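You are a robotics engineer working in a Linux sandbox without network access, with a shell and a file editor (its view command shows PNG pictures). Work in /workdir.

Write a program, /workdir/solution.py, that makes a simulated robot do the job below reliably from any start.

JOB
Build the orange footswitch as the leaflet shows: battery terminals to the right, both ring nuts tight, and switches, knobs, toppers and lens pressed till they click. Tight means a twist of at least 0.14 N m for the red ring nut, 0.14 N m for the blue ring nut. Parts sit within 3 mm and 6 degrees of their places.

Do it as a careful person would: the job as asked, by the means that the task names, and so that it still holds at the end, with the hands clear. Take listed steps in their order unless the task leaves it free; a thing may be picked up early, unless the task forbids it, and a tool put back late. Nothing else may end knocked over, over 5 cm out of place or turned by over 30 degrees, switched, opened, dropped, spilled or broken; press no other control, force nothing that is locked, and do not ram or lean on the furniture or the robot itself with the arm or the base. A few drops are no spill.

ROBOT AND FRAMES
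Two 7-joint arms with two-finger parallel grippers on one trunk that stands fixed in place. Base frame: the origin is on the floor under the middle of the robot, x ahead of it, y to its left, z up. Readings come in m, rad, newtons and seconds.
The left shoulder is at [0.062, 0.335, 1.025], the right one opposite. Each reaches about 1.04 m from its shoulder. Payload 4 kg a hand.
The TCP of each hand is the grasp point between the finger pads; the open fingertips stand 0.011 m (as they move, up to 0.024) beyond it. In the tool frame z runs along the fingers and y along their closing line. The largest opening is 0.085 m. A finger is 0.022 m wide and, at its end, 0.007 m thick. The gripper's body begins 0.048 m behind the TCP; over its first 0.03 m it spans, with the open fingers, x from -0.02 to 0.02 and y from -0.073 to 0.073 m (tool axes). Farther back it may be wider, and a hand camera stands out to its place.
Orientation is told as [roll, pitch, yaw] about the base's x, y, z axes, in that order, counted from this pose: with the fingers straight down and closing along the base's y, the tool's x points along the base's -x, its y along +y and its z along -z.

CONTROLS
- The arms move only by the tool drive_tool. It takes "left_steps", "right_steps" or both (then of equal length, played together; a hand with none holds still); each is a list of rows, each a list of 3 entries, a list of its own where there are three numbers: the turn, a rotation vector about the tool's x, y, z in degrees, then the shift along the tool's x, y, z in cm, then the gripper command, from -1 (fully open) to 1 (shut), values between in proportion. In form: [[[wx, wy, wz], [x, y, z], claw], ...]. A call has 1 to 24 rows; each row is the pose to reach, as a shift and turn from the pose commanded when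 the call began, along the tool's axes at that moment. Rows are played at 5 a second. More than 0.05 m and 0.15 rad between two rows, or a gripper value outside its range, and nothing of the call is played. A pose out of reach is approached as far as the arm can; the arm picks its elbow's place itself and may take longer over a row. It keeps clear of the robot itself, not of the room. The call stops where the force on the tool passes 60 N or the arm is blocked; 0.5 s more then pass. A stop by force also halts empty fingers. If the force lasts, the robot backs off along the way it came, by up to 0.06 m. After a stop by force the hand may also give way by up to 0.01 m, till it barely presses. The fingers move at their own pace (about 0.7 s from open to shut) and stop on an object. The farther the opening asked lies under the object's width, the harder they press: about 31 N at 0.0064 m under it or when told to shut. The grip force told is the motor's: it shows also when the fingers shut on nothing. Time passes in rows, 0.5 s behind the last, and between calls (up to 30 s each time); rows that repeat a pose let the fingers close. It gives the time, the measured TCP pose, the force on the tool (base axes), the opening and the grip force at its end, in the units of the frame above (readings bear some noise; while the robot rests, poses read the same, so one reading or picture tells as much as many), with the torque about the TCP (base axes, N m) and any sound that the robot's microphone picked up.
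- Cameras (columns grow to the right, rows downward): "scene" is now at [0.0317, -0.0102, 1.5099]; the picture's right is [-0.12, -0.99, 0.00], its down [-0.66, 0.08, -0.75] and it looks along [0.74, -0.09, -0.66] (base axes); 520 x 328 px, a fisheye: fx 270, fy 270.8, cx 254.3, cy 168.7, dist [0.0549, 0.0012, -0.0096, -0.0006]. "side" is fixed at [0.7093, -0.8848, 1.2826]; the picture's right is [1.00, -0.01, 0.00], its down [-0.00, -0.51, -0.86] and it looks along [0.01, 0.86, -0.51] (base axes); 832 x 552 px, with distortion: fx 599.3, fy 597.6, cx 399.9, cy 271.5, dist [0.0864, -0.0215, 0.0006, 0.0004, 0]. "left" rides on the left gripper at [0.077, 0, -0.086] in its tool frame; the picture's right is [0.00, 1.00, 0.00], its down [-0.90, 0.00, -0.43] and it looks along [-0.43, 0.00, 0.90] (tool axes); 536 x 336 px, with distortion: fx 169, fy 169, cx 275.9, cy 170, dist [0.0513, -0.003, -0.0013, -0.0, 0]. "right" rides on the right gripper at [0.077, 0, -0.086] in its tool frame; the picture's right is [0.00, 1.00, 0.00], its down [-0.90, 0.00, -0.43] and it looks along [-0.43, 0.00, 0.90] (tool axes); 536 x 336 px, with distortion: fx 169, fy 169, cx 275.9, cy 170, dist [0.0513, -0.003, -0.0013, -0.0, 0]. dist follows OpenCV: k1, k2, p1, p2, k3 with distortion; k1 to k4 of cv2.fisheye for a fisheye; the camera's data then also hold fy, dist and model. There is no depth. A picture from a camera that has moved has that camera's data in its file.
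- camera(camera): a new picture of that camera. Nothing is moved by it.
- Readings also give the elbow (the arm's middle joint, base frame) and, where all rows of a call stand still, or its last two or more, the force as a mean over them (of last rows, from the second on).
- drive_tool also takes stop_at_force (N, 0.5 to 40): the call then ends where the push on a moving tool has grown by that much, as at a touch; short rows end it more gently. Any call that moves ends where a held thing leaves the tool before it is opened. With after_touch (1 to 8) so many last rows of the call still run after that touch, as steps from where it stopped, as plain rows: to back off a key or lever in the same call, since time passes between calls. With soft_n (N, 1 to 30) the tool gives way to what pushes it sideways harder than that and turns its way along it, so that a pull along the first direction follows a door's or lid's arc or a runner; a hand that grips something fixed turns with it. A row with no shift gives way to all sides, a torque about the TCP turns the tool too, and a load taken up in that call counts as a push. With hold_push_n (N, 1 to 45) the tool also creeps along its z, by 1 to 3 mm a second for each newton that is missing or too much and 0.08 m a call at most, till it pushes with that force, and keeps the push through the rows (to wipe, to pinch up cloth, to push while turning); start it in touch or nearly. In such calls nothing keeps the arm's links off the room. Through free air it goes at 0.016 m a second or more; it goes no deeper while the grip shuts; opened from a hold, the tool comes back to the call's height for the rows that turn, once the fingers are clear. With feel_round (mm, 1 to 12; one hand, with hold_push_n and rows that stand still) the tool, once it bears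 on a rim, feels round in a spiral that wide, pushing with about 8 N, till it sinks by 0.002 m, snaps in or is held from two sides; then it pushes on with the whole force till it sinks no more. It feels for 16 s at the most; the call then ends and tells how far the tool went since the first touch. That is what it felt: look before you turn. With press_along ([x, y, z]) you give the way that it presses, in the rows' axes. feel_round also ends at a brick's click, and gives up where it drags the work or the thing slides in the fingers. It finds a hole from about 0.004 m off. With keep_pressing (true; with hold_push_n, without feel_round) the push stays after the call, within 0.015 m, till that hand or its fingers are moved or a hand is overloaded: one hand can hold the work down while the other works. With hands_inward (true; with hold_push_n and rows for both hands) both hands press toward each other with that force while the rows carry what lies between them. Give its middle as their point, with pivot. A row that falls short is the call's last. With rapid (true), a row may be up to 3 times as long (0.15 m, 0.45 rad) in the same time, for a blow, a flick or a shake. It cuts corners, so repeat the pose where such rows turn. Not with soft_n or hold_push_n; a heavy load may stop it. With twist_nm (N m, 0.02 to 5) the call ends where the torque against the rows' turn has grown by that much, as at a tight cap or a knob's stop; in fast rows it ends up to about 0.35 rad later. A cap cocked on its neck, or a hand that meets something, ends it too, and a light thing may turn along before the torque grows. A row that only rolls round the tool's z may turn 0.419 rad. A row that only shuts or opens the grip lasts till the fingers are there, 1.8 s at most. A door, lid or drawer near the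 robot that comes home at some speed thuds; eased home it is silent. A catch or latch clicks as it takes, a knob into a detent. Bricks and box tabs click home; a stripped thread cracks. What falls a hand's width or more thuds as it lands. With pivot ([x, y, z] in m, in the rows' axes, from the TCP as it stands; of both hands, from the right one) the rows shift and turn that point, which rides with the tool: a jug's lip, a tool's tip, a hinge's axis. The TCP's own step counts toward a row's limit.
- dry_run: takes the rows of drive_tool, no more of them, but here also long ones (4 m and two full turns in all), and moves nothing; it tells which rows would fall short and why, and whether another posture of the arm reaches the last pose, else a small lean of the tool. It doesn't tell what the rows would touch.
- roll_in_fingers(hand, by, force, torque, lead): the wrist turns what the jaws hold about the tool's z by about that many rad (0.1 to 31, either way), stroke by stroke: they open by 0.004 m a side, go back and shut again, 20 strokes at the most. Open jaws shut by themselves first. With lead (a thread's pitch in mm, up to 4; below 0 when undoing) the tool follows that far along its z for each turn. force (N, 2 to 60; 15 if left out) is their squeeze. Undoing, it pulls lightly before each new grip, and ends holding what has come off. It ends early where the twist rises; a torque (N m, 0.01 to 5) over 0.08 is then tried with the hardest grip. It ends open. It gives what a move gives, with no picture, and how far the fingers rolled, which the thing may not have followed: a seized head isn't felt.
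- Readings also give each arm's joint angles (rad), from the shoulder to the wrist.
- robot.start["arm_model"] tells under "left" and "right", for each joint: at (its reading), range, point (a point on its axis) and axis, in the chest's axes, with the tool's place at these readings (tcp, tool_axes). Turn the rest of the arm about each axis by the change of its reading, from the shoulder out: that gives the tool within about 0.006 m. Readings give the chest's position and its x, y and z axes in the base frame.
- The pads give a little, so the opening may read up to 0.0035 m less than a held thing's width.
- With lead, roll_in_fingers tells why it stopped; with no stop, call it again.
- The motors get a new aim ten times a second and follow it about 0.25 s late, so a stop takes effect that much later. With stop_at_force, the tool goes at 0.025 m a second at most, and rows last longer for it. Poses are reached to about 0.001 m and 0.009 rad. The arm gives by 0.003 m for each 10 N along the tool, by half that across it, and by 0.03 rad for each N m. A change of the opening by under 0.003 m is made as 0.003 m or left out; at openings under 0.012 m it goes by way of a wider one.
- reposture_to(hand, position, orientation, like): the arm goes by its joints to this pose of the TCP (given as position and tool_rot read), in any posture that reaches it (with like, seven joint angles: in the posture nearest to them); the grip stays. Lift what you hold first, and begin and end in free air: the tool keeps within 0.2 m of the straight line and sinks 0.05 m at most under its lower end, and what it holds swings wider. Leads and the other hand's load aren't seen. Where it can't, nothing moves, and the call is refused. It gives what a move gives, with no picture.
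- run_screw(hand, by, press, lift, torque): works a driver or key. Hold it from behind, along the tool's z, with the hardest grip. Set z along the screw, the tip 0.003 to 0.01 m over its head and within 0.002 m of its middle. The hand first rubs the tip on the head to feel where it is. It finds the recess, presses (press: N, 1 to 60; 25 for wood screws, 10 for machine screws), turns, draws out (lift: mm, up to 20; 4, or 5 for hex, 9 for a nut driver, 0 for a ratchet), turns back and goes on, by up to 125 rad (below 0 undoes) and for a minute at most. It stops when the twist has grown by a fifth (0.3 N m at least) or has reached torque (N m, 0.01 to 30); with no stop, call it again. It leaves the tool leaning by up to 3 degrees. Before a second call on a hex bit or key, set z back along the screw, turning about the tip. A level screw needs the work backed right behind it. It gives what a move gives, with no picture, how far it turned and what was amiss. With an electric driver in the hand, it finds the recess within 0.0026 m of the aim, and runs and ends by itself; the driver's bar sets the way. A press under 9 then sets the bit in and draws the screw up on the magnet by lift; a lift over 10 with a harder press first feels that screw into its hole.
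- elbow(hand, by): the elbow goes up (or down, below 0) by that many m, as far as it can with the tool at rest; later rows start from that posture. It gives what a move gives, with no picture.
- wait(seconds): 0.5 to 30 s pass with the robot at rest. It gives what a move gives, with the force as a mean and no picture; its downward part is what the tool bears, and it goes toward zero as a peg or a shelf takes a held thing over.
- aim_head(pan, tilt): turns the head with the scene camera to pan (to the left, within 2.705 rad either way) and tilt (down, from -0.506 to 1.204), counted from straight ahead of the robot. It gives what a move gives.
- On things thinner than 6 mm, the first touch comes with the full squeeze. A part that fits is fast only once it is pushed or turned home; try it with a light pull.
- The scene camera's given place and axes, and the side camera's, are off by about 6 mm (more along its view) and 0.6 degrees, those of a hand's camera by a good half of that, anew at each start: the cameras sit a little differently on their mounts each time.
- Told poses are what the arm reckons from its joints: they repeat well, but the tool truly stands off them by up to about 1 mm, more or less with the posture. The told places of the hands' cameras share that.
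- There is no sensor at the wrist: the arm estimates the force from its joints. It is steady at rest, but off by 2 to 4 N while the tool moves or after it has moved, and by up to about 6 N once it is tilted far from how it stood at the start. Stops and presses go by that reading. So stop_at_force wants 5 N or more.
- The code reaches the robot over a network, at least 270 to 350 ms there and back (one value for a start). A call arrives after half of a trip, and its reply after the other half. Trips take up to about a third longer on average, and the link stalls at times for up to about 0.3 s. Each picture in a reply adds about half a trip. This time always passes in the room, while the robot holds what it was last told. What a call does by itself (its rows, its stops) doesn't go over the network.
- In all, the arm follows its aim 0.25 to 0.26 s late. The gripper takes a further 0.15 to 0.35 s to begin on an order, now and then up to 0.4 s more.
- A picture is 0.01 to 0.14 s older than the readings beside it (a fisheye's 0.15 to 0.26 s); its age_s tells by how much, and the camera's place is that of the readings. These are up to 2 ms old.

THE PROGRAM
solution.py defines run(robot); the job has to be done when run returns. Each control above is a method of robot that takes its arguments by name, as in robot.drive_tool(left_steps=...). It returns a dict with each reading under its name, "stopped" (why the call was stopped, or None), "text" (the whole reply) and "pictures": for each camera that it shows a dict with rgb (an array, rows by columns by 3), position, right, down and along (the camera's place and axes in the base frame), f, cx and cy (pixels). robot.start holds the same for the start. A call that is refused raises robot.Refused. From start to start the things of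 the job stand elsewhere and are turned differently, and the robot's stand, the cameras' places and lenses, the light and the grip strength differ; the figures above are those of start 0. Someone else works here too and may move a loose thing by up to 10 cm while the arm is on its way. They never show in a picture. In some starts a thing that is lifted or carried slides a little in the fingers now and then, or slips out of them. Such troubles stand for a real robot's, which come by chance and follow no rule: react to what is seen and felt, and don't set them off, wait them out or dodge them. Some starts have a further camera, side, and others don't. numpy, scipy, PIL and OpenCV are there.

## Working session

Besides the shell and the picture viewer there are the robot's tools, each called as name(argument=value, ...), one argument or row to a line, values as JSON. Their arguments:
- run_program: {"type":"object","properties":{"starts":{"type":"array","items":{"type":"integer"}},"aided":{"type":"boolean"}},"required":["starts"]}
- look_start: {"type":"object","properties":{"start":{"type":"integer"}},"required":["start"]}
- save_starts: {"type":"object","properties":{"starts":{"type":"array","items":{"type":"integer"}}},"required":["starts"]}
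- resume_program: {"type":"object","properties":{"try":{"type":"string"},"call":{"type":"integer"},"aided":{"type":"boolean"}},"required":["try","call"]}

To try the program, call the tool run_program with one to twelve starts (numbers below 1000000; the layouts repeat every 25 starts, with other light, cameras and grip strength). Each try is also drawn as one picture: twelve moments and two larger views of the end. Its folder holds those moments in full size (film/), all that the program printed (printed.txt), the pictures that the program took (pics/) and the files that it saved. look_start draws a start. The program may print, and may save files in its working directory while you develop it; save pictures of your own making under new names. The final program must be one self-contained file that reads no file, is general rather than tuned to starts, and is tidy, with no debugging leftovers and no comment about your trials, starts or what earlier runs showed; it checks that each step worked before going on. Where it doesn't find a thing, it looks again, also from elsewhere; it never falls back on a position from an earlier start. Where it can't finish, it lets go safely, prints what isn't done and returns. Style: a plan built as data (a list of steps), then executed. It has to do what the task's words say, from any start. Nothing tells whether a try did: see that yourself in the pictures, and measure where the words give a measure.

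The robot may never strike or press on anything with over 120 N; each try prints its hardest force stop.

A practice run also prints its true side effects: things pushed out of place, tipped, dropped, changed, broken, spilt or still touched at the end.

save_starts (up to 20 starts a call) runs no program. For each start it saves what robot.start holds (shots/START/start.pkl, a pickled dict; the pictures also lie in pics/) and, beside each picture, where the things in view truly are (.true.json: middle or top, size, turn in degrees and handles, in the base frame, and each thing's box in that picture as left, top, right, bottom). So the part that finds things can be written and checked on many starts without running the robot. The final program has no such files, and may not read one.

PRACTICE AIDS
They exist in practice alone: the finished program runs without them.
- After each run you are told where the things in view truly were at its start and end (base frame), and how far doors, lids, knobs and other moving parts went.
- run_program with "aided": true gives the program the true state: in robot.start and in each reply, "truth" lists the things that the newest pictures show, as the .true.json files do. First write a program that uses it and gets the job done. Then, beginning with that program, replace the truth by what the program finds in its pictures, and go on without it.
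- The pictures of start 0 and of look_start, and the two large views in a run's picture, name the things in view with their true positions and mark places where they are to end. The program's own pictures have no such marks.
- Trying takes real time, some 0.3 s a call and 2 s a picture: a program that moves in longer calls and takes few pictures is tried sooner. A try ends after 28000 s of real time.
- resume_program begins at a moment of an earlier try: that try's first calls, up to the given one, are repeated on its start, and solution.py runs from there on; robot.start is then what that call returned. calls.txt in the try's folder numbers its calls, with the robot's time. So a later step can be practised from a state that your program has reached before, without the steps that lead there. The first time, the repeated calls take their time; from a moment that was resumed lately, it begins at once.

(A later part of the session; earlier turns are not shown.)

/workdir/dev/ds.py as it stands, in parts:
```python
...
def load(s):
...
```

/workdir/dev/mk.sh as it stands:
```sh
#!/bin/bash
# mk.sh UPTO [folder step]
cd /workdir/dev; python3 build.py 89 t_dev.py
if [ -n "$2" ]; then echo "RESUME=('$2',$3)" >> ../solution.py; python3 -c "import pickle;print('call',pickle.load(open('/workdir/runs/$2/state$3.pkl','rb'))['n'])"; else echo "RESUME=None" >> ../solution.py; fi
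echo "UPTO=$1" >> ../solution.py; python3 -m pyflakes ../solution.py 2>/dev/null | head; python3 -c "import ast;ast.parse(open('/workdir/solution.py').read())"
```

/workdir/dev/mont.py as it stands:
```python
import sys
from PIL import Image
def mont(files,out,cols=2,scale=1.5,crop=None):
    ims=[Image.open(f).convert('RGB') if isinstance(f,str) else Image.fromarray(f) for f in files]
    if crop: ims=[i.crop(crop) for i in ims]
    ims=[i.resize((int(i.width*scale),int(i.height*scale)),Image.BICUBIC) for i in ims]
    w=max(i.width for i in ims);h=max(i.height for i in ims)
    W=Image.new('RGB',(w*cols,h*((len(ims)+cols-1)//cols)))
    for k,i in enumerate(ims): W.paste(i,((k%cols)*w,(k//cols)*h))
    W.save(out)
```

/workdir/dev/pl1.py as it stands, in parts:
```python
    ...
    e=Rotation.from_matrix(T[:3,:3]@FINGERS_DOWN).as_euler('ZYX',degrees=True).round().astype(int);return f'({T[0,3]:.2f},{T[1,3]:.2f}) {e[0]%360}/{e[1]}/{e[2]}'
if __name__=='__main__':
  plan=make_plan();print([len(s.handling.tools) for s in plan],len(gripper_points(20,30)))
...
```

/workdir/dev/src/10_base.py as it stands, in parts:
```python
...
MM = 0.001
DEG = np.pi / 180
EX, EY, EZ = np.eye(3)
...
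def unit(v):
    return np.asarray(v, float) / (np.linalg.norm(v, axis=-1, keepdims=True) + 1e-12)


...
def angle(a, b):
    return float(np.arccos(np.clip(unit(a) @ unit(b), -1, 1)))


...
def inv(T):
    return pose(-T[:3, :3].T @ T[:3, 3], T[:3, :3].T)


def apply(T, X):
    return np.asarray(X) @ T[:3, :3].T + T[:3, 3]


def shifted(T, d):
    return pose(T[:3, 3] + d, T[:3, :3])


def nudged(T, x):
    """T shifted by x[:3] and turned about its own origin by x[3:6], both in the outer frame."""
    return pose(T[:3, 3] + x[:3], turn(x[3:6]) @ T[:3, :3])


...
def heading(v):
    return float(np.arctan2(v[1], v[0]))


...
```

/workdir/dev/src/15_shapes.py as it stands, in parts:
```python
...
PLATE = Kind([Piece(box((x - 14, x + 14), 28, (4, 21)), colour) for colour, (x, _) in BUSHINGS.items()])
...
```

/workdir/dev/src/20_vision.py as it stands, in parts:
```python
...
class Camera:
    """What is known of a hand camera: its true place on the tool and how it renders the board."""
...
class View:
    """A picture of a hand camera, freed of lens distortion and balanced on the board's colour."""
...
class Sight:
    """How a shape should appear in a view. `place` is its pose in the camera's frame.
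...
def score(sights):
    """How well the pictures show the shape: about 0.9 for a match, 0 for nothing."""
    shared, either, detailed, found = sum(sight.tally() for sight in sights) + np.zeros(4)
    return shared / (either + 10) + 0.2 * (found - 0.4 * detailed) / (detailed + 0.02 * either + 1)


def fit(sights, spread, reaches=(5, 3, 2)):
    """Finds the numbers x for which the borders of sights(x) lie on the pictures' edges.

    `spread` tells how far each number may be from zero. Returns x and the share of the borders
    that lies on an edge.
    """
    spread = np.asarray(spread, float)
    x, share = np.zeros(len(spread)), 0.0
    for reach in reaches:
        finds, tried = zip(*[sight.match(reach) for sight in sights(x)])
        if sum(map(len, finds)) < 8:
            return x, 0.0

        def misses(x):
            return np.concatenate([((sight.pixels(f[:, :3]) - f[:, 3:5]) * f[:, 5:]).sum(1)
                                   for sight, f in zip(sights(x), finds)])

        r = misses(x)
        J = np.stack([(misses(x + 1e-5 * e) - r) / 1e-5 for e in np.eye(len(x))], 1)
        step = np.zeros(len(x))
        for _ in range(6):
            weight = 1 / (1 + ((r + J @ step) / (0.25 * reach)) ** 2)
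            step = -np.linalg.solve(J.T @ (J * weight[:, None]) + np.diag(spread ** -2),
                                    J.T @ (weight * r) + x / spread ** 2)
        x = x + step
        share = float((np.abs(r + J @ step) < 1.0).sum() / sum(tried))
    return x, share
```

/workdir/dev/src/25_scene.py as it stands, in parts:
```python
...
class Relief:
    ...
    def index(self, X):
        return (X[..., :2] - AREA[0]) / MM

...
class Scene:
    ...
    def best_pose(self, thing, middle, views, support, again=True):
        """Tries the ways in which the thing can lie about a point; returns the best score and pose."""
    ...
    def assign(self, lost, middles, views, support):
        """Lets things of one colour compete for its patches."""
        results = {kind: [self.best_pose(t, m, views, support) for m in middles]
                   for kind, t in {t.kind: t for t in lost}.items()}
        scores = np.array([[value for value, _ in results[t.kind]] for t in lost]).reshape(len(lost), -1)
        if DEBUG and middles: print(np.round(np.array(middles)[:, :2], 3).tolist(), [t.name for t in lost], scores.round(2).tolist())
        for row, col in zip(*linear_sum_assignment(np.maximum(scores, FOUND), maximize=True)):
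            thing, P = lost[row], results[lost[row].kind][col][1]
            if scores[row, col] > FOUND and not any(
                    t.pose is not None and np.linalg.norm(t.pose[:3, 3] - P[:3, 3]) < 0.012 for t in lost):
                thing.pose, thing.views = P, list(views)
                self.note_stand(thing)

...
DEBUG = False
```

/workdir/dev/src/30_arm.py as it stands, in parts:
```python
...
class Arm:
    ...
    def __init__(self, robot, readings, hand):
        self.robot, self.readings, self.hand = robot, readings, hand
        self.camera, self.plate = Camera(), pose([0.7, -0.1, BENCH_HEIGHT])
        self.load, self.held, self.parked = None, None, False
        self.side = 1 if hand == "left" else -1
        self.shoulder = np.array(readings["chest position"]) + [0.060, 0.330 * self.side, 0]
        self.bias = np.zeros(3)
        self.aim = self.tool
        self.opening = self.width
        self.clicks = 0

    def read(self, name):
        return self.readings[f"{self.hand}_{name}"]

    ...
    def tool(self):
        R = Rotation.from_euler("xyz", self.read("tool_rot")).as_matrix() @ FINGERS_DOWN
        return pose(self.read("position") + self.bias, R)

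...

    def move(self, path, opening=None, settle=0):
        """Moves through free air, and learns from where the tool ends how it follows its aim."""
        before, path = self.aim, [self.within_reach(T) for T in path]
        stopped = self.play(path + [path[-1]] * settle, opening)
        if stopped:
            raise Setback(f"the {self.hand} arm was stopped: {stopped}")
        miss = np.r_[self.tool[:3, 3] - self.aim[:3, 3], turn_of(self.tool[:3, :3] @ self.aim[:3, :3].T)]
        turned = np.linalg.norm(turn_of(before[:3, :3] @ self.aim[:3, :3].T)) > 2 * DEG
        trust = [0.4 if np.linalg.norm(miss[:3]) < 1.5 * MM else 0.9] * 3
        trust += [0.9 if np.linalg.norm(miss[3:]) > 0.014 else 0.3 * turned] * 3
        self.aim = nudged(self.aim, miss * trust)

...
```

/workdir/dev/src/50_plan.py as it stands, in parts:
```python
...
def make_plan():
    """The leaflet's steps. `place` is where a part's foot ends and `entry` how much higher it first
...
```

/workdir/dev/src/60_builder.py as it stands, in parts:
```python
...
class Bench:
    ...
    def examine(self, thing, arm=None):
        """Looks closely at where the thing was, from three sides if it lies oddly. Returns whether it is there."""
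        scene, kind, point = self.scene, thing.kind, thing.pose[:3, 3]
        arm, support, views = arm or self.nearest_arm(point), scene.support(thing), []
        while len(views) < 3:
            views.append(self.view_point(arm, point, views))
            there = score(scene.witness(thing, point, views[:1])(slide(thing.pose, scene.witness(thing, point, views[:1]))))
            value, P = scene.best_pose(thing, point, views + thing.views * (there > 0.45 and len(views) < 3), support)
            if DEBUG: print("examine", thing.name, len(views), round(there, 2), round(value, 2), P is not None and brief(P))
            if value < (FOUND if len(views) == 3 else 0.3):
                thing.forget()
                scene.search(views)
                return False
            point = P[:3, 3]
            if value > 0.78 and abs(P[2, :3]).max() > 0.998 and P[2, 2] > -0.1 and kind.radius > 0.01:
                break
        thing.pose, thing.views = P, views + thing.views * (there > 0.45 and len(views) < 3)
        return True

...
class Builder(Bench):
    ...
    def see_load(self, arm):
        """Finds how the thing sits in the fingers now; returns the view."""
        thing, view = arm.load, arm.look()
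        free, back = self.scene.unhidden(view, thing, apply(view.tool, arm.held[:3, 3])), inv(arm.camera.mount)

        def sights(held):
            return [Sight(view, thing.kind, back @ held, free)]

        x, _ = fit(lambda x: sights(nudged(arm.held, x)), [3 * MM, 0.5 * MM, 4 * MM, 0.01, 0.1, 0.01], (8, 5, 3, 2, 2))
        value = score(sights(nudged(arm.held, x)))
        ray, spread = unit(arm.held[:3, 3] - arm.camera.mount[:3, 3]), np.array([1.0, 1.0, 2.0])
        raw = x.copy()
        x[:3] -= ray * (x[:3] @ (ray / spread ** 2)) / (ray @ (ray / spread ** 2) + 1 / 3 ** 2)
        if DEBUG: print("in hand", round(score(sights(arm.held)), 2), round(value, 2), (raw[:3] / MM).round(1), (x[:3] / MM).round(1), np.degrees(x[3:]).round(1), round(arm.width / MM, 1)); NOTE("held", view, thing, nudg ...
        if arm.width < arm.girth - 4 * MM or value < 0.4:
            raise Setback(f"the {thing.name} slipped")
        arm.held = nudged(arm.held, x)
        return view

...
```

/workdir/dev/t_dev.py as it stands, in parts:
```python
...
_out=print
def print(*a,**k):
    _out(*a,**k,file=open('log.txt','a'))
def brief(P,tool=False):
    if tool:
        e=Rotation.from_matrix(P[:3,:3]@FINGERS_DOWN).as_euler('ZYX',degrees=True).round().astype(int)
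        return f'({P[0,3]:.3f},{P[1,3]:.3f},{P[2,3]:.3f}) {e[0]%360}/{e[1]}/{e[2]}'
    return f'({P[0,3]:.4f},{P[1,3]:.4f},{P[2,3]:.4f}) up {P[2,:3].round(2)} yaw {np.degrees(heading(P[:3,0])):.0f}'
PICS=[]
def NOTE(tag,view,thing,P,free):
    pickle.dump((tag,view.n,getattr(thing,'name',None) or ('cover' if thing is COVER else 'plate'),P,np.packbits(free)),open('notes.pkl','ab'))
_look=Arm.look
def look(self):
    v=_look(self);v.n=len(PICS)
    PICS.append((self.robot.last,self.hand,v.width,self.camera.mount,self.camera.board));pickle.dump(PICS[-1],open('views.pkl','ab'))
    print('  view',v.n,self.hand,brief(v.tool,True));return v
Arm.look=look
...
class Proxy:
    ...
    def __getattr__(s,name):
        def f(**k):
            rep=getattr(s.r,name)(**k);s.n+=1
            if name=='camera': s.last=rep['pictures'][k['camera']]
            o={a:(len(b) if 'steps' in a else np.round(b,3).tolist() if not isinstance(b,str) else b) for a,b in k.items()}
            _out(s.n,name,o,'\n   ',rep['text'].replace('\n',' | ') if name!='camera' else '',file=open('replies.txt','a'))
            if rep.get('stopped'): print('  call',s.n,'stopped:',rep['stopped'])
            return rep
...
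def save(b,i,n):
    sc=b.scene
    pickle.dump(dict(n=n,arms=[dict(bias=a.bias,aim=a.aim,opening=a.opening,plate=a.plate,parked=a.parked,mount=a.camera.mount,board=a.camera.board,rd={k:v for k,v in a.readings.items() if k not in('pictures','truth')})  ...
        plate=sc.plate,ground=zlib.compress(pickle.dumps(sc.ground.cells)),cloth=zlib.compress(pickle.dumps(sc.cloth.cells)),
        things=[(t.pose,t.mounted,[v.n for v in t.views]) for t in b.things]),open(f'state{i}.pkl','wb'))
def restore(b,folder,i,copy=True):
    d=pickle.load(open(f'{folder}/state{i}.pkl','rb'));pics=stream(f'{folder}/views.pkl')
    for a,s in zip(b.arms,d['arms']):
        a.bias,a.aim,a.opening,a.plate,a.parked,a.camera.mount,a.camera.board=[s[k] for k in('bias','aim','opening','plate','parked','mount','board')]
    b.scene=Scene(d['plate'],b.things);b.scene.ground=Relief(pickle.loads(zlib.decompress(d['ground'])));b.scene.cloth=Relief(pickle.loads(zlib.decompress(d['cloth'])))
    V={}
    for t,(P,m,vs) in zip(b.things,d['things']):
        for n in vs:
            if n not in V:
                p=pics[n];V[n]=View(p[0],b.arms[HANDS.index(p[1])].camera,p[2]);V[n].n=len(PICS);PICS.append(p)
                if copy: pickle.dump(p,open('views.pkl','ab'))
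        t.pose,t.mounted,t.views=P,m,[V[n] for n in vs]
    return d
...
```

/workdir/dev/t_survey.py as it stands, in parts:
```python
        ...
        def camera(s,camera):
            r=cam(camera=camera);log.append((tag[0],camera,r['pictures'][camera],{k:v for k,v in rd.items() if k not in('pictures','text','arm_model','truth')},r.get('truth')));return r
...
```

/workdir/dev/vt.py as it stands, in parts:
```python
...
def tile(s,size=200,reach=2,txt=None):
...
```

run_program(
  starts=[5],
)

```text
start 5: the program ran to its end; ended at 181 s after 85 calls; force stops 0; side effects: none; picture: runs/010_start5/film.png
truly, at the start (base frame, m): green battery middle [0.786, 0.255, 0.765], turned -90.0 degrees; nylon washer middle [0.786, -0.29, 0.766], turned -90.0 degrees; nylon washer middle [0.786, -0.37, 0.766], turned -90.0 degrees; circuit card middle [0.681, 0.11, 0.781], turned -90.0 degrees; orange cover middle [0.608, 0.106, 0.776], turned -93.0 degrees; red stomp switch middle [0.689, 0.3, 0.767], turned 90.0 degrees; red ring nut middle [0.703, -0.268, 0.761], turned 169.0 degrees; red switch topper middle [0.55, -0.24, 0.763], turned -31.0 degrees; blue stomp switch middle [0.617, 0.245, 0.767], turned 45.0 degrees; blue ring nut middle [0.712, -0.319, 0.761], turned 158.0 degrees; blue switch topper middle [0.581, -0.337, 0.763], turned 173.0 degrees; fluted knob middle [0.802, -0.422, 0.766], turned 119.0 degrees; fluted knob middle [0.741, -0.46, 0.766], turned -90.0 degrees; fluted knob middle [0.722, -0.412, 0.766], turned 19.0 degrees; yellow lens middle [0.644, -0.43, 0.763], turned 44.0 degrees; footswitch plate middle [0.696, -0.1, 0.772], turned -90.0 degrees
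truly, at the end (base frame, m): green battery middle [0.696, -0.1, 0.769], turned -90.0 degrees; nylon washer middle [0.786, -0.29, 0.766], turned -90.0 degrees; nylon washer middle [0.786, -0.37, 0.766], turned -90.0 degrees; circuit card middle [0.681, 0.11, 0.781], turned -90.0 degrees; orange cover middle [0.608, 0.106, 0.776], turned -93.0 degrees; red stomp switch middle [0.771, 0.139, 0.782], turned 112.0 degrees; red ring nut middle [0.703, -0.268, 0.761], turned 169.0 degrees; red switch topper middle [0.55, -0.24, 0.763], turned -31.0 degrees; blue stomp switch middle [0.617, 0.245, 0.767], turned 45.0 degrees; blue ring nut middle [0.712, -0.319, 0.761], turned 158.0 degrees; blue switch topper middle [0.581, -0.337, 0.763], turned 173.0 degrees; fluted knob middle [0.802, -0.422, 0.766], turned 119.0 degrees; fluted knob middle [0.741, -0.46, 0.766], turned -90.0 degrees; fluted knob middle [0.722, -0.412, 0.766], turned 19.0 degrees; yellow lens middle [0.644, -0.43, 0.763], turned 44.0 degrees; folded teal t-shirt middle [0.707, -0.683, 0.774], turned -89.0 degrees
mine(thing, arm):
                                  ~~~~~~~~~~~~^^^^^^^^^^^^
  File "solution.py", line 1280, in examine
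    value, P = scene.best_pose(thing, point, views + thing.views * (there > 0.45 and len(views) < 3), support)
                                                     ~~~~~~~~~~~~^~~~~~~~~~~~~~~~~~~~~~~~~~~~~~~~~~~
TypeError: can't multiply sequence by non-int of type 'numpy.bool'
```

```bash
cd /workdir/runs/010_start5; ls; cat log.txt; sed -n '95,125p' replies.txt | cut -c1-900
```

```text
calls.txt
film
film.png
log.txt
notes.pkl
pics
printed.txt
replies.txt
solution.py
state0.pkl
state1.pkl
views.pkl
  view 0 right (0.663,-0.080,0.892) 180/0/0
  view 1 right (0.692,-0.077,0.846) 90/0/0
  view 2 right (0.640,-0.105,0.846) 180/0/0
  view 3 right (0.692,-0.212,0.846) 270/0/0
  view 4 right (0.757,-0.302,0.876) 270/0/0
  view 5 right (0.617,-0.391,0.875) 270/0/0
  view 6 right (0.754,-0.481,0.875) 270/0/0
  view 7 right (0.637,-0.571,0.876) 270/0/0
calib right 0.8481624758220503 [ 0.6953 -0.1018  0.7585] -89.88173576508584
  view 8 left (0.640,-0.092,0.845) 270/0/0
  view 9 left (0.633,-0.100,0.846) 180/0/0
  view 10 left (0.692,0.003,0.845) 90/0/0
  view 11 left (0.732,0.100,0.875) 90/0/0
  view 12 left (0.617,0.183,0.875) 90/0/0
  view 13 left (0.757,0.272,0.875) 90/0/0
  view 14 left (0.636,0.363,0.875) 90/0/0
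calib left 0.8116683725690891 [ 0.6961 -0.1003  0.7585] -90.04167249552287
[[0.605, 0.105]] ['cover'] [[0.99]]
[[0.681, 0.109], [0.786, 0.258]] ['battery', 'card'] [[0.35, 0.82], [0.75, 0.32]]
[[0.545, -0.245], [0.701, 0.301], [0.702, -0.268]] ['red switch', 'red ring nut', 'red topper'] [[0.78, 1.02, 0.62], [0.92, 0.67, 0.9], [0.94, 0.65, 0.83]]
[[0.582, -0.338], [0.605, 0.238], [0.712, -0.319]] ['blue switch', 'blue ring nut', 'blue topper'] [[0.55, 0.96, 0.63], [0.78, 0.66, 0.9], [0.91, 0.75, 0.89]]
[[0.643, -0.432], [0.712, -0.138], [0.712, -0.064]] ['lens'] [[0.93, 0.19, 0.14]]
[[0.49, -0.133], [0.49, 0.054], [0.489, 0.093], [0.489, 0.244], [0.591, -0.333], [0.624, -0.69], [0.695, -0.076], [0.696, -0.122], [0.712, -0.305], [0.72, -0.412], [0.738, -0.459], [0.798, -0.422], [0.802, 0.481], [0.811, 0.46], [0.957, 0.046]] ['knob', 'knob', 'knob'] [[0.26, 0.0, 0.35, 0.28, 0.0, 0.0, 0.19, 0.0, 0.0, 0.88, 0.96, 0.94, 0.41, 0.0, 0.24], [0.26, 0.0, 0.35, 0.28, 0.0, 0.0, 0.19, 0.0, 0.0, 0.88, 0.96, 0.94, 0.41, 0.0, 0.24], [0.26, 0.0, 0.35, 0.28, 0.0, 0.0, 0.19, 0.0, 0.0, 0.88, 0.96, 0.94, 0.41, 0.0, 0.24]]
[[0.785, -0.373], [0.785, -0.293]] ['washer', 'washer'] [[0.96, 0.95], [0.96, 0.95]]
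battery (0.7862,0.2546,0.7670) up [-0.  0.  1.] yaw -91
red switch (0.6994,0.2914,0.7687) up [ 1. -0.  0.] yaw -7
blue switch (0.6076,0.2365,0.7687) up [1. 0. 0.] yaw -136
card (0.6813,0.1094,0.7673) up [-0.  0.  1.] yaw -90
cover (0.6088,0.1053,0.7780) up [-0.  0.  1.] yaw -93
washer (0.7851,-0.3720,0.7675) up [-0.  0.  1.] yaw -0
washer (0.7856,-0.2918,0.7675) up [-0.  0.  1.] yaw -3
red ring nut (0.7024,-0.2698,0.7625) up [-0.  0.  1.] yaw 1
blue ring nut (0.7114,-0.3212,0.7625) up [-0.  0.  1.] yaw 4
knob (0.7398,-0.4616,0.7675) up [-0.  0.  1.] yaw 5
knob (0.8010,-0.4239,0.7675) up [-0.  0.  1.] yaw 4
knob (0.7210,-0.4138,0.7675) up [-0.  0.  1.] yaw 1
red topper (0.5501,-0.2414,0.7645) up [-0.  0.  1.] yaw 5
blue topper (0.5807,-0.3383,0.7645) up [-0.  0.  1.] yaw 2
lens (0.6428,-0.4316,0.7648) up [-0.  0.  1.] yaw 1
===== 0 battery call 40 clock 75.5
  view 15 left (0.720,0.292,0.816) 150/0/0
examine battery 1 0.86 0.83 (0.7862,0.2544,0.7670) up [-0.  0.  1.] yaw -91
plan cost 2.9 15.9
move left (0.784,0.263,0.789) 89/22/-7 (0.696,-0.092,0.792) 90/22/0 True
  view 16 left (0.782,0.264,0.814) 90/22/-7
hover 0.83 (0.7862,0.2544,0.7670) up [-0.  0.  1.] yaw -90 [0. 0. 0.]
  view 17 left (0.697,-0.091,0.826) 90/22/0
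in hand 0.79 0.79 [-0.8  0.1  0.9] [-0.2  0.1  0. ] [-0.3  0.6  0.4] 27.2
plate [-0.3  0.2  0. ] 0.02
above [ 0.3  0.1 15.3] [-0.1  1.4 -0.7] 0
  call 54 stopped: stopped in row 10 (left hand): the force on the tool changed by as much as was asked; the commanded pose now lies on the row's line, as far along as the tool got
touch [0.9 0.5 1.7] [0.8 0.5 1.5] 0
  view 18 left (0.677,-0.026,0.819) 105/0/0
  view 19 left (0.695,-0.080,0.826) 37/-34/-23
mounted 0.83 0.83 [ 0.6 -0.1 -0.2] [ 1.3 -1.8  0. ]
===== 1 red switch call 62 clock 128.5
  view 20 left (0.625,0.272,0.819) 195/0/0
examine red switch 1 0.93 1.0 (0.6996,0.2909,0.7697) up [ 0.98 -0.01 -0.18] yaw 136
  view 21 left (0.697,0.287,0.797) 240/0/0
examine red switch 2 0.93 0.97 (0.6986,0.2921,0.7687) up [1. 0. 0.] yaw -91
plan cost 7.1 20.6
move left (0.690,0.299,0.786) 318/-24/0 (0.764,0.155,0.780) 113/66/0 False
  view 22 left (0.690,0.299,0.817) 319/-24/0
hover 1.02 (0.6985,0.2921,0.7687) up [1. 0. 0.] yaw -91 [-0.1  0.   0. ]
  view 23 left (0.764,0.155,0.805) 113/66/0
in hand 0.55 0.73 [-0.7 -0.  -0.3] [-0.4  0.  -0.8] [-0. 10.  0.] 20.8
  call 81 stopped: stopped in row 9 (left hand): the force on the tool changed by as much as was asked; the commanded pose now lies on the row's line, as far along as the tool got
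  view 24 left (0.771,0.216,0.817) 90/0/0
Traceback (most recent call last):
  File "solution.py", line 1541, in run
    b.carry_out(plan[i],things[i])
    ~~~~~~~~~~~^^^^^^^^^^^^^^^^^^^
  File "solution.py", line 1471, in carry_out
    self.mount(step, thing, self.bring(step, thing))
                            ~~~~~~~~~~^^^^^^^^^^^^^
  File "solution.py", line 1425, in bring
    self.locate(thing, arm)
    ~~~~~~~~~~~^^^^^^^^^^^^
  File "solution.py", line 1297, in locate
    if thing.pose is not None and self.examine(thing, arm):
                                  ~~~~~~~~~~~~^^^^^^^^^^^^
  File "solution.py", line 1280, in examine
    value, P = scene.best_pose(thing, point, views + thing.views * (there > 0.45 and len(views) < 3), support)
                                                     ~~~~~~~~~~~~^~~~~~~~~~~~~~~~~~~~~~~~~~~~~~~~~~~
TypeError: can't multiply sequence by non-int of type 'numpy.bool'

48 drive_tool {'left_steps': 5, 'stop_at_force': 10} 
    clock: 103.0 | left_position: [0.7845, 0.2635, 0.7889] | left_tool_rot: [-0.119, 0.386, 1.566] | left_contact_force: [0.0, 0.9, 1.4] | left_wrist_torque: [-0.07, -0.08, -0.03] | left_width: 0.0413 | left_gripper_force: 0.0 | left_joint angles: [-0.068, 1.203, 0.017, 0.7, -0.443, 1.178, 1.785] | left_elbow: [0.4511, 0.3619, 1.176] | right_position: [0.681, -0.5011, 0.8932] | right_tool_rot: [-0.002, 0.0, -3.138] | right_contact_force: [1.0, 0.8, 0.6] | right_wrist_torque: [-0.17, 0.2, 0.08] | right_width: 0.0853 | right_gripper_force: 0.1 | right_joint angles: [-0.211, 0.934, 0.161, 0.873, -0.134, 1.344, 0.342] | right_elbow: [0.39, -0.407, 1.2739] | left joints allow a turn about the tool's z of: [1.396, -5.061] | chest position: [-0.0001, -0.0, 1.0248] | chest axes: [[1.0, 0.0, 0.0], [0.0, 1.0, 0.0], [0.0, 0.0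, 1.0]] | head pan, tilt: [0.328, 0.939]
49 drive_tool {'left_steps': 1} 
    clock: 104.5 | left_position: [0.7844, 0.2635, 0.7892] | left_tool_rot: [-0.12, 0.384, 1.566] | left_contact_force: [0.0, 1.1, 1.8] | left_mean force: [0.05, 1.1, 1.58] | left_wrist_torque: [-0.12, -0.01, -0.12] | left_width: 0.0272 | left_gripper_force: 26.5 | left_joint angles: [-0.068, 1.201, 0.017, 0.702, -0.443, 1.178, 1.785] | left_elbow: [0.4508, 0.362, 1.1771] | right_position: [0.681, -0.5011, 0.8932] | right_tool_rot: [-0.002, 0.0, -3.138] | right_contact_force: [0.9, 0.7, 0.6] | right_mean force: [0.94, 0.73, 0.62] | right_wrist_torque: [-0.17, 0.19, 0.08] | right_width: 0.0853 | right_gripper_force: 0.1 | right_joint angles: [-0.211, 0.934, 0.161, 0.873, -0.134, 1.344, 0.342] | right_elbow: [0.39, -0.407, 1.2739] | left joints allow a turn about the tool's z of: [1.396, -5.061] | chest position: [-0.0001, -0.0, 1.0248] | chest axes: [[1.0, 0.0, 0.0], [0.0, 1.0, 0.0], [0.0
50 drive_tool {'left_steps': 2} 
    clock: 105.7 | left_position: [0.7824, 0.2626, 0.8084] | left_tool_rot: [-0.12, 0.384, 1.566] | left_contact_force: [1.9, 1.0, -0.7] | left_wrist_torque: [-0.17, 0.33, -0.36] | left_width: 0.0272 | left_gripper_force: 26.4 | left_joint angles: [-0.066, 1.171, 0.017, 0.707, -0.436, 1.199, 1.773] | left_elbow: [0.4459, 0.3612, 1.1881] | right_position: [0.681, -0.5011, 0.8931] | right_tool_rot: [-0.002, 0.0, -3.138] | right_contact_force: [0.9, 0.7, 0.7] | right_wrist_torque: [-0.16, 0.17, 0.08] | right_width: 0.0853 | right_gripper_force: 0.1 | right_joint angles: [-0.211, 0.934, 0.161, 0.873, -0.134, 1.346, 0.342] | right_elbow: [0.39, -0.407, 1.2739] | left joints allow a turn about the tool's z of: [1.396, -5.061] | chest position: [-0.0001, -0.0, 1.0248] | chest axes: [[1.0,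 0.0, 0.0], [0.0, 1.0, 0.0], [0.0, 0.0, 1.0]] | head pan, tilt: [0.328, 0.939]
51 drive_tool {'left_steps': 19} 
    clock: 110.5 | left_position: [0.6962, -0.0907, 0.8268] | left_tool_rot: [0.009, 0.384, 1.576] | left_contact_force: [-0.8, 0.3, 1.4] | left_mean force: [-0.39, 0.93, 1.61] | left_wrist_torque: [-0.05, -0.06, -0.05] | left_width: 0.0272 | left_gripper_force: 27.1 | left_joint angles: [0.452, 1.232, 0.038, 0.499, -0.405, 1.269, 1.218] | left_elbow: [0.4188, 0.1609, 1.164] | right_position: [0.6811, -0.5011, 0.893] | right_tool_rot: [-0.002, 0.0, -3.138] | right_contact_force: [1.0, 0.6, 0.5] | right_mean force: [0.75, 0.53, 0.66] | right_wrist_torque: [-0.07, 0.28, 0.0] | right_width: 0.0853 | right_gripper_force: 0.1 | right_joint angles: [-0.211, 0.934, 0.161, 0.873, -0.134, 1.344, 0.342] | right_elbow: [0.39, -0.407, 1.2739] | left joints allow a turn about the tool's z of: [1.92, -4.363] | chest position: [0.0, -0.0, 1.0248] | chest axes: [[1.0, 0.0, -0.0001], [0.0, 1.0, 0.0], [0.
52 camera {'camera': 'left'} 
    
53 drive_tool {'left_steps': 2} 
    clock: 112.3 | left_position: [0.6963, -0.0913, 0.8074] | left_tool_rot: [-0.001, 0.373, 1.581] | left_contact_force: [-0.1, 1.4, -0.7] | left_wrist_torque: [-0.27, -0.02, -0.14] | left_width: 0.0272 | left_gripper_force: 27.3 | left_joint angles: [0.459, 1.241, 0.042, 0.539, -0.398, 1.215, 1.223] | left_elbow: [0.4189, 0.1582, 1.161] | right_position: [0.681, -0.5011, 0.8932] | right_tool_rot: [-0.002, 0.0, -3.138] | right_contact_force: [0.9, 1.0, 0.8] | right_wrist_torque: [-0.17, 0.29, -0.06] | right_width: 0.0853 | right_gripper_force: 0.0 | right_joint angles: [-0.211, 0.934, 0.161, 0.873, -0.134, 1.344, 0.342] | right_elbow: [0.39, -0.407, 1.2739] | left joints allow a turn about the tool's z of: [1.92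, -4.363] | chest position: [-0.0001, -0.0, 1.0248] | chest axes: [[1.0, 0.0, 0.0], [0.0, 1.0, 0.0], [0.0, 0.0, 1.0]] | head pan, tilt: [0.328, 0.939]
54 drive_tool {'left_steps': 10, 'stop_at_force': 7} 
    clock: 115.1 | left_position: [0.6967, -0.0918, 0.7938] | left_tool_rot: [-0.003, 0.379, 1.579] | left_contact_force: [0.8, 0.5, 1.5] | left_wrist_torque: [-0.13, 0.14, -0.07] | left_width: 0.0267 | left_gripper_force: 26.7 | left_joint angles: [0.457, 1.253, 0.035, 0.559, -0.4, 1.183, 1.237] | left_elbow: [0.4209, 0.158, 1.1559] | right_position: [0.681, -0.5012, 0.8932] | right_tool_rot: [-0.002, 0.0, -3.138] | right_contact_force: [0.6, 0.9, 0.9] | right_wrist_torque: [-0.14, 0.24, -0.04] | right_width: 0.0853 | right_gripper_force: 0.0 | right_joint angles: [-0.211, 0.934, 0.161, 0.873, -0.134, 1.344, 0.342] | right_elbow: [0.39, -0.407, 1.2739] | left joints allow a turn about the tool's z of: [1.92, -4.363] | chest position: [-0.0001, -0.0, 1.0248] | chest axes: [[1.0, 0.0, 0.0], [0.0, 1.0, 0.0], [0.0, 0.0, 1.0]] | head pan, tilt: [0.328, 0.939] | stopped in row 10 (left hand):
55 drive_tool {'left_steps': 1} 
    clock: 116.7 | left_position: [0.6966, -0.0907, 0.794] | left_tool_rot: [-0.003, 0.377, 1.579] | left_contact_force: [0.5, 0.9, 1.9] | left_mean force: [0.95, 0.07, 1.28] | left_wrist_torque: [-0.2, 0.02, -0.11] | left_width: 0.0375 | left_gripper_force: 0.0 | left_joint angles: [0.456, 1.25, 0.033, 0.564, -0.4, 1.18, 1.239] | left_elbow: [0.421, 0.159, 1.1571] | right_position: [0.681, -0.5011, 0.8931] | right_tool_rot: [-0.002, 0.0, -3.138] | right_contact_force: [0.5, 0.8, 0.9] | right_mean force: [0.55, 0.87, 0.85] | right_wrist_torque: [-0.13, 0.24, -0.04] | right_width: 0.0853 | right_gripper_force: 0.0 | right_joint angles: [-0.211, 0.934, 0.161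, 0.873, -0.134, 1.344, 0.342] | right_elbow: [0.39, -0.407, 1.2739] | left joints allow a turn about the tool's z of: [1.92, -4.363] | chest position: [-0.0001, -0.0, 1.0248] | chest axes: [[1.0, 0.0, 0.0], [0.0, 1.0, 0.0], [0.0, 0.0, 
56 drive_tool {'left_steps': 2} 
    clock: 117.9 | left_position: [0.6968, -0.0908, 0.8137] | left_tool_rot: [-0.005, 0.377, 1.579] | left_contact_force: [0.3, 1.5, 0.1] | left_wrist_torque: [-0.34, 0.0, -0.32] | left_width: 0.0375 | left_gripper_force: 0.0 | left_joint angles: [0.457, 1.23, 0.035, 0.543, -0.394, 1.216, 1.223] | left_elbow: [0.419, 0.16, 1.1649] | right_position: [0.681, -0.5011, 0.8931] | right_tool_rot: [-0.002, 0.0, -3.138] | right_contact_force: [0.6, 0.8, 0.9] | right_wrist_torque: [-0.14, 0.25, -0.04] | right_width: 0.0853 | right_gripper_force: 0.1 | right_joint angles: [-0.211, 0.934, 0.161, 0.873, -0.134, 1.346, 0.342] | right_elbow: [0.39, -0.407, 1.2739] | left joints allow a turn about the tool's z of: [1.92, -4.363] | chest position: [-0.0001, -0.0, 1.0248] | chest axes: [[1.0, 0.0, 0.0], [0.0, 1.0, 0.0], [0.0, 0.0, 1.0]] | head pan, tilt: [0.328, 0.939]
57 drive_tool {'left_steps': 10} 
    clock: 120.9 | left_position: [0.6764, -0.026, 0.8189] | left_tool_rot: [0.0, -0.005, 1.829] | left_contact_force: [-1.2, -0.6, -0.6] | left_mean force: [-1.26, -0.41, -0.55] | left_wrist_torque: [-0.1, 0.0, -0.09] | left_width: 0.0845 | left_gripper_force: 0.1 | left_joint angles: [0.565, 1.25, 0.236, 0.415, -0.22, 1.489, 0.841] | left_elbow: [0.4001, 0.1201, 1.1559] | right_position: [0.681, -0.5012, 0.8932] | right_tool_rot: [-0.002, 0.0, -3.138] | right_contact_force: [0.6, 1.1, 0.7] | right_mean force: [0.66, 1.1, 0.65] | right_wrist_torque: [-0.13, 0.22, 0.03] | right_width: 0.0853 | right_gripper_force: 0.1 | right_joint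 angles: [-0.211, 0.934, 0.161, 0.873, -0.134, 1.344, 0.342] | right_elbow: [0.39, -0.407, 1.2739] | left joints allow a turn about the tool's z of: [2.269, -4.014] | chest position: [-0.0001, -0.0, 1.0248] | chest axes: [[1.0, 0.0, 0.0], [0.0, 1.0, 0.0], [0.0,
58 camera {'camera': 'left'} 
    
59 drive_tool {'left_steps': 17} 
    clock: 125.8 | left_position: [0.695, -0.0793, 0.8264] | left_tool_rot: [-0.398, -0.586, 0.644] | left_contact_force: [-0.2, 0.9, 1.0] | left_mean force: [-0.19, 0.92, 0.68] | left_wrist_torque: [-0.21, -0.05, -0.13] | left_width: 0.0845 | left_gripper_force: 0.1 | left_joint angles: [0.953, 1.007, 0.41, 1.264, 0.342, 0.424, 1.525] | left_elbow: [0.2721, 0.043, 1.2481] | right_position: [0.681, -0.5011, 0.8932] | right_tool_rot: [-0.002, 0.0, -3.138] | right_contact_force: [0.7, 1.1, 0.6] | right_mean force: [0.72, 1.14, 0.63] | right_wrist_torque: [-0.19, 0.31, 0.02] | right_width: 0.0853 | right_gripper_force: 0.0 | right_joint angles: [-0.211, 0.934, 0.161, 0.873, -0.134, 1.344, 0.34] | right_elbow: [0.39, -0.407, 1.2739] | left joints allow a turn about the tool's z of: [1.92, -5.585] | chest position: [-0.0001, -0.0, 1.0248] | chest axes: [[1.0, 0.0, 0.0], [0.0, 1.0, 0.0], [0.0,
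60 elbow {'hand': 'left', 'by': 0.2} 
    clock: 127.3 | left_position: [0.6955, -0.0791, 0.8269] | left_tool_rot: [-0.399, -0.586, 0.646] | left_contact_force: [-0.1, 1.1, 0.1] | left_wrist_torque: [-0.42, -0.14, -0.3] | left_width: 0.0845 | left_gripper_force: 0.0 | left_joint angles: [0.908, 0.995, 0.319, 1.26, 0.497, 0.447, 1.415] | left_elbow: [0.2819, 0.054, 1.2518] | left hand out of reach, approached as far as the arm can: row 1 | right_position: [0.681, -0.5011, 0.8932] | right_tool_rot: [-0.002, 0.0, -3.138] | right_contact_force: [0.7, 1.1, 0.6] | right_wrist_torque: [-0.19, 0.33, 0.02] | right_width: 0.0853 | right_gripper_force: 0.1 | right_joint angles: [-0.211, 0.934, 0.161, 0.873, -0.134, 1.344, 0.342] | right_elbow: [0.39, -0.407, 1.2739] | chest position: [-0.0001, -0.0, 1.0248] | chest axes: [[1.0, 0.0, 0.0], [0.0, 1.0, 0.0], [0.0, 0.0, 1.0]] | head pan, tilt: [0.328, 0.939]
61 drive_tool {'left_steps': 1} 
    clock: 128.5 | left_position: [0.6944, -0.0801, 0.8257] | left_tool_rot: [-0.395, -0.593, 0.644] | left_contact_force: [-0.7, 1.8, -0.5] | left_wrist_torque: [-0.26, -0.31, -0.36] | left_width: 0.0845 | left_gripper_force: 0.0 | left_joint angles: [0.916, 1.0, 0.328, 1.257, 0.501, 0.45, 1.41] | left_elbow: [0.281, 0.0521, 1.2498] | right_position: [0.681, -0.5011, 0.8931] | right_tool_rot: [-0.002, 0.0, -3.138] | right_contact_force: [0.8, 1.2, 0.6] | right_wrist_torque: [-0.19, 0.34, 0.04] | right_width: 0.0853 | right_gripper_force: 0.1 | right_joint angles: [-0.211, 0.934, 0.161, 0.873, -0.134, 1.344, 0.342] | right_elbow: [0.39, -0.407, 1.2739] | left joints allow a turn about the tool's z of: [2.094, -5.585] | chest position: [-0.0001, -0.0, 1.0248] | chest axes: [[1.0, 0.0, 0.0], [0.0, 1.0, 0.0], [0.0, 0.0, 1.0]] | head pan, tilt: [0.328,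 0.939]
62 camera {'camera': 'left'} 
    
63 drive_tool {'left_steps': 22} 
```

```bash
cd /workdir/dev; python3 - <<'E'
p='src/60_builder.py';s=open(p).read()
s=s.replace('''            value, P = scene.best_pose(thing, point, views + thing.views * (there > 0.45 and len(views) < 3), support)
''','''            earlier = thing.views if there > 0.45 and len(views) < 3 else []
            value, P = scene.best_pose(thing, point, views + earlier, support)
''').replace("P, views + thing.views * (there > 0.45 and len(views) < 3)","P, views + earlier")
open(p,'w').write(s)
p='t_dev.py';s=open(p).read()
old=s[s.index("            _out(s.n,name,o,"):s.index("            if rep.get('stopped')")]
s=s.replace(old,'''            h='left' if 'left_steps' in k or k.get('hand')=='left' else 'right'
            if name!='camera':
                ex=[l for l in rep['text'].split('\\n') if not l.startswith(('clock','left_','right_','chest','head pan','left joints','right joints'))]
                _out(s.n,name.replace('drive_tool',''),*[f'{a}={b}' for a,b in o.items()],'|t',rep.get('clock'),*[(np.round(rep[h+'_'+q],4).tolist()) for q in('position','tool_rot','contact_force','wrist_torque','width','gripper_force')],*ex,file=open('replies.txt','a'))
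''').replace("print('  call',s.n,'stopped:',rep['stopped'])","print('  call',s.n,rep['stopped'][:150].replace('the force on the tool changed by as much as was asked; the commanded pose now lies on the row\\'s line, as far along as the tool got','TOUCH').replace('the force on the tool changed by as much as was asked','TOUCH')[:90])")
s=s.replace("    print('  view',v.n,self.hand,brief(v.tool,True));return v","    print('  view',v.n,self.hand,brief(v.tool,True),file_='replies.txt');return v").replace("def print(*a,**k):\n    _out(*a,**k,file=open('log.txt','a'))","def print(*a,file_='log.txt',**k):\n    _out(*a,**k,file=open(file_,'a'))")
open(p,'w').write(s)
p='src/25_scene.py';s=open(p).read()
s=s.replace("if DEBUG and middles:","if DEBUG > 1 and middles:")
open(p,'w').write(s)
E
cat > nv.py <<'E'
from vt import *
from PIL import Image
def stream(p):
    f=open(p,'rb');o=[]
    while True:
        try:o.append(pickle.load(f))
        except EOFError:return o
KINDS={s.part:s.handling.kind for s in make_plan()};KINDS['plate']=PLATE
def getview(p):
    c=Camera();c.mount,c.board=p[3],p[4];return View(p[0],c,p[2])
def run_dir(r): return glob.glob(f'/workdir/runs/{int(r):03d}_*')[0] if r.isdigit() else '/workdir/runs/'+r
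if __name__=='__main__':
    d=run_dir(sys.argv[1]);P=stream(d+'/views.pkl')
    if sys.argv[2]=='v':   # raw views
        ims=[cv2.putText(P[int(n)][0]['rgb'].copy(),n,(3,14),0,.5,(255,255,0),1) for n in sys.argv[3:]]
        if len(ims)==1: ims=[cv2.resize(ims[0],None,fx=2,fy=2,interpolation=cv2.INTER_CUBIC)];w=1
        else: w=2
    elif sys.argv[2]=='c':   # crops about the fingers
        ims=[cv2.putText(cv2.resize(P[int(n)][0]['rgb'][120:290,191:361],(400,400),interpolation=cv2.INTER_CUBIC),n,(3,14),0,.5,(255,255,0),1) for n in sys.argv[3:]];w=3
    else:
        ims=[];w=5
        for tag,n,name,T,free in stream(d+'/notes.pkl'):
            if sys.argv[2] not in(tag,'all') or (sys.argv[3:] and not any(a in name or a==str(n) for a in sys.argv[3:])): continue
            v=getview(P[n]);free=np.unpackbits(free)[:v.free.size].reshape(v.free.shape)>0
            ims.append(tile(Sight(v,KINDS[name],inv(v.camera.mount)@T if tag=='held' else inv(v.eye)@T,free),240,txt=f'{n} {tag} {name}'))
    w=min(w,len(ims));ims+=[ims[0]*0]*(-len(ims)%w)
    Image.fromarray(np.vstack([np.hstack(ims[i:i+w]) for i in range(0,len(ims),w)])).save('/workdir/dev/a.png')
E
python3 nv.py 10 all
```

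```text
(no output)
```

View /workdir/dev/a.png

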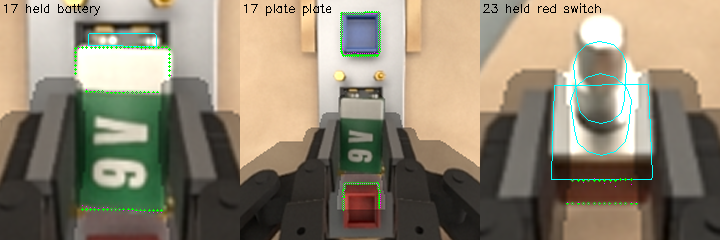

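```bash
cd /workdir/dev; cat > q.py <<'E'
from nv import *
d=run_dir('10');P=stream(d+'/views.pkl')
tag,n,name,T,free=stream(d+'/notes.pkl')[-1];v=getview(P[n]);ims=[]
for x in ([.7e-3,0,.3e-3,0,-10*DEG,0],[0,0,0,0,-5*DEG,0]):
    ims.append(tile(Sight(v,KINDS[name],inv(v.camera.mount)@nudged(T,np.array(x)),v.free),400))
ims.append(cv2.resize(P[22][0]['rgb'][130:250,216:336],(400,400),interpolation=cv2.INTER_CUBIC))
Image.fromarray(np.hstack(ims)).save('a.png')
E
python3 q.py
```

```text
(no output)
```

View /workdir/dev/a.png

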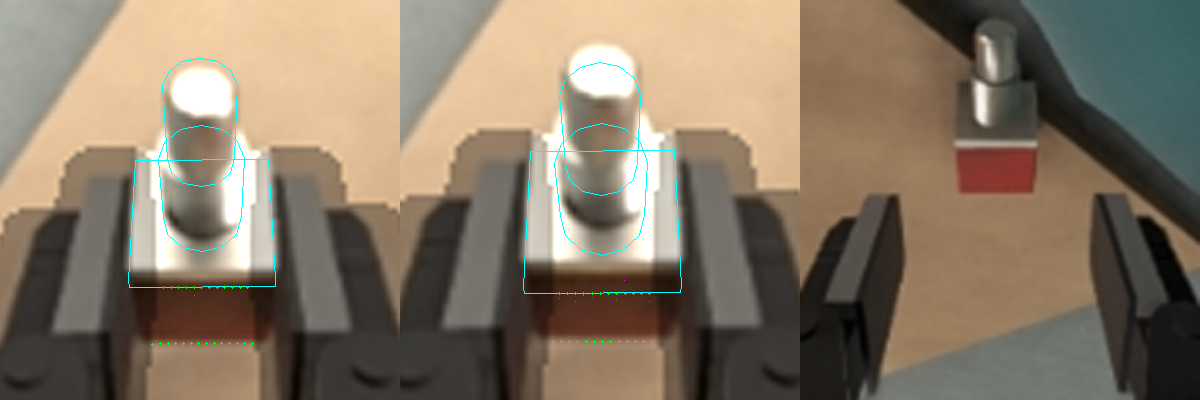

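```bash
cd /workdir/dev; python3 - <<'E'
p='src/20_vision.py';s=open(p).read()
s=s.replace("def fit(sights, spread, reaches=(5, 3, 2)):","def fit(sights, spread, reaches=(5, 3, 2), worth=np.inf):")
s=s.replace('''    `spread` tells how far each number may be from zero. Returns x and the share of the borders
    that lies on an edge.
''','''    `spread` tells how far each number may be from zero, and all edges together count as `worth`
    measurements at most. Returns x and the share of the borders that lies on an edge.
''')
s=s.replace("weight = 1 / (1 + ((r + J @ step) / (0.25 * reach)) ** 2)","weight = min(worth / len(r), 1) / (1 + ((r + J @ step) / (0.25 * reach)) ** 2)")
open(p,'w').write(s)
p='src/60_builder.py';s=open(p).read()
old=s[s.index("        x, _ = fit(lambda x: sights(nudged(arm.held, x))"):s.index("        if arm.width < arm.girth - 4")]
s=s.replace(old,'''        x, _ = fit(lambda x: sights(nudged(arm.held, x)), [MM, 0.5 * MM, 2 * MM, 0.01, 0.04, 0.01], (9, 6, 4, 3, 3), 16)
        value = score(sights(nudged(arm.held, x)))
        if DEBUG: print("in hand", round(score(sights(arm.held)), 2), round(value, 2), (x[:3] / MM).round(1), np.degrees(x[3:]).round(1), round(arm.width / MM, 1)); NOTE("held", view, thing, nudged(arm.held, x), free)
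''')
open(p,'w').write(s)
p='src/30_arm.py';s=open(p).read()
s=s.replace('''                self.aim = self.tool
                return reply["stopped"]
''','''                self.aim = self.on_line(self.aim, T) if "row's line" in reply["stopped"] else self.tool
                return reply["stopped"]
''')
s=s.replace('''    def move(self, path''','''    def on_line(self, start, goal):
        """The pose on the straight way from start to goal that the tool has got to."""
        way = unit(goal[:3, 3] - start[:3, 3])
        return shifted(start, way * (way @ (self.tool - start)[:3, 3]))

    def move(self, path''')
open(p,'w').write(s)
p='t_dev.py';s=open(p).read()
s=s.replace('''def NOTE(tag,view,thing,P,free):
''','''TRUTH=[None]
def NOTE(tag,view,thing,P,free):
    if TRUTH[0] and tag=='held':
        W=view.tool@P;k=thing.kind;c=apply(W,np.array([k.corners.min(0),k.corners.max(0)]).mean(0))
        t=min(TRUTH[0],key=lambda t:np.linalg.norm(t['centre']-c))
        print('   truth',t['name'],((c-t['centre'])/MM).round(1),'tilt',t['tilt'],round(np.degrees(angle(W[:3,2],EZ)),1),'yaw',t['yaw'],round(np.degrees(heading(W[:3,0])),1))
''').replace("            if name=='camera': s.last=rep['pictures'][k['camera']]\n","            if name=='camera': s.last=rep['pictures'][k['camera']];TRUTH[0]=rep.get('truth')\n")
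open(p,'w').write(s)
E
./mk.sh 7 010_start5 1
```

```text
call 62
```

resume_program(
  try="010_start5",
  call=62,
  aided=true,
)

```text
start 5: the program ran to its end; ended at 172 s after 18 calls; force stops 0; side effects: fs switch0 is still touched; picture: runs/011_start5/film.png
truly, at the start (base frame, m): green battery middle [0.786, 0.255, 0.765], turned -90.0 degrees; nylon washer middle [0.786, -0.29, 0.766], turned -90.0 degrees; nylon washer middle [0.786, -0.37, 0.766], turned -90.0 degrees; circuit card middle [0.681, 0.11, 0.781], turned -90.0 degrees; orange cover middle [0.608, 0.106, 0.776], turned -93.0 degrees; red stomp switch middle [0.689, 0.3, 0.767], turned 90.0 degrees; red ring nut middle [0.703, -0.268, 0.761], turned 169.0 degrees; red switch topper middle [0.55, -0.24, 0.763], turned -31.0 degrees; blue stomp switch middle [0.617, 0.245, 0.767], turned 45.0 degrees; blue ring nut middle [0.712, -0.319, 0.761], turned 158.0 degrees; blue switch topper middle [0.581, -0.337, 0.763], turned 173.0 degrees; fluted knob middle [0.802, -0.422, 0.766], turned 119.0 degrees; fluted knob middle [0.741, -0.46, 0.766], turned -90.0 degrees; fluted knob middle [0.722, -0.412, 0.766], turned 19.0 degrees; yellow lens middle [0.644, -0.43, 0.763], turned 44.0 degrees; footswitch plate middle [0.696, -0.1, 0.772], turned -90.0 degrees
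truly, at the end (base frame, m): green battery middle [0.696, -0.1, 0.769], turned -90.0 degrees; nylon washer middle [0.786, -0.29, 0.766], turned -90.0 degrees; nylon washer middle [0.786, -0.37, 0.766], turned -90.0 degrees; circuit card middle [0.681, 0.11, 0.781], turned -90.0 degrees; orange cover middle [0.608, 0.106, 0.776], turned -93.0 degrees; red stomp switch middle [0.77, 0.138, 0.806], turned 113.0 degrees; red ring nut middle [0.703, -0.268, 0.761], turned 169.0 degrees; red switch topper middle [0.55, -0.24, 0.763], turned -31.0 degrees; blue stomp switch middle [0.617, 0.245, 0.767], turned 45.0 degrees; blue ring nut middle [0.712, -0.319, 0.761], turned 158.0 degrees; blue switch topper middle [0.581, -0.337, 0.763], turned 173.0 degrees; fluted knob middle [0.802, -0.422, 0.766], turned 119.0 degrees; fluted knob middle [0.741, -0.46, 0.766], turned -90.0 degrees; fluted knob middle [0.722, -0.412, 0.766], turned 19.0 degrees; yellow lens middle [0.644, -0.43, 0.763], turned 44.0 degrees; folded teal t-shirt middle [0.707, -0.683, 0.774], turned -89.0 degrees
thing, self.bring(step, thing))
                            ~~~~~~~~~~^^^^^^^^^^^^^
  File "solution.py", line 1436, in bring
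    self.put_down(move)
    ~~~~~~~~~~~~~^^^^^^
  File "solution.py", line 1418, in put_down
    self.see_load(arm)
    ~~~~~~~~~~~~~^^^^^
  File "solution.py", line 1383, in see_load
    raise Setback(f"the {thing.name} slipped")
<run_path>.Setback: the red switch slipped
```

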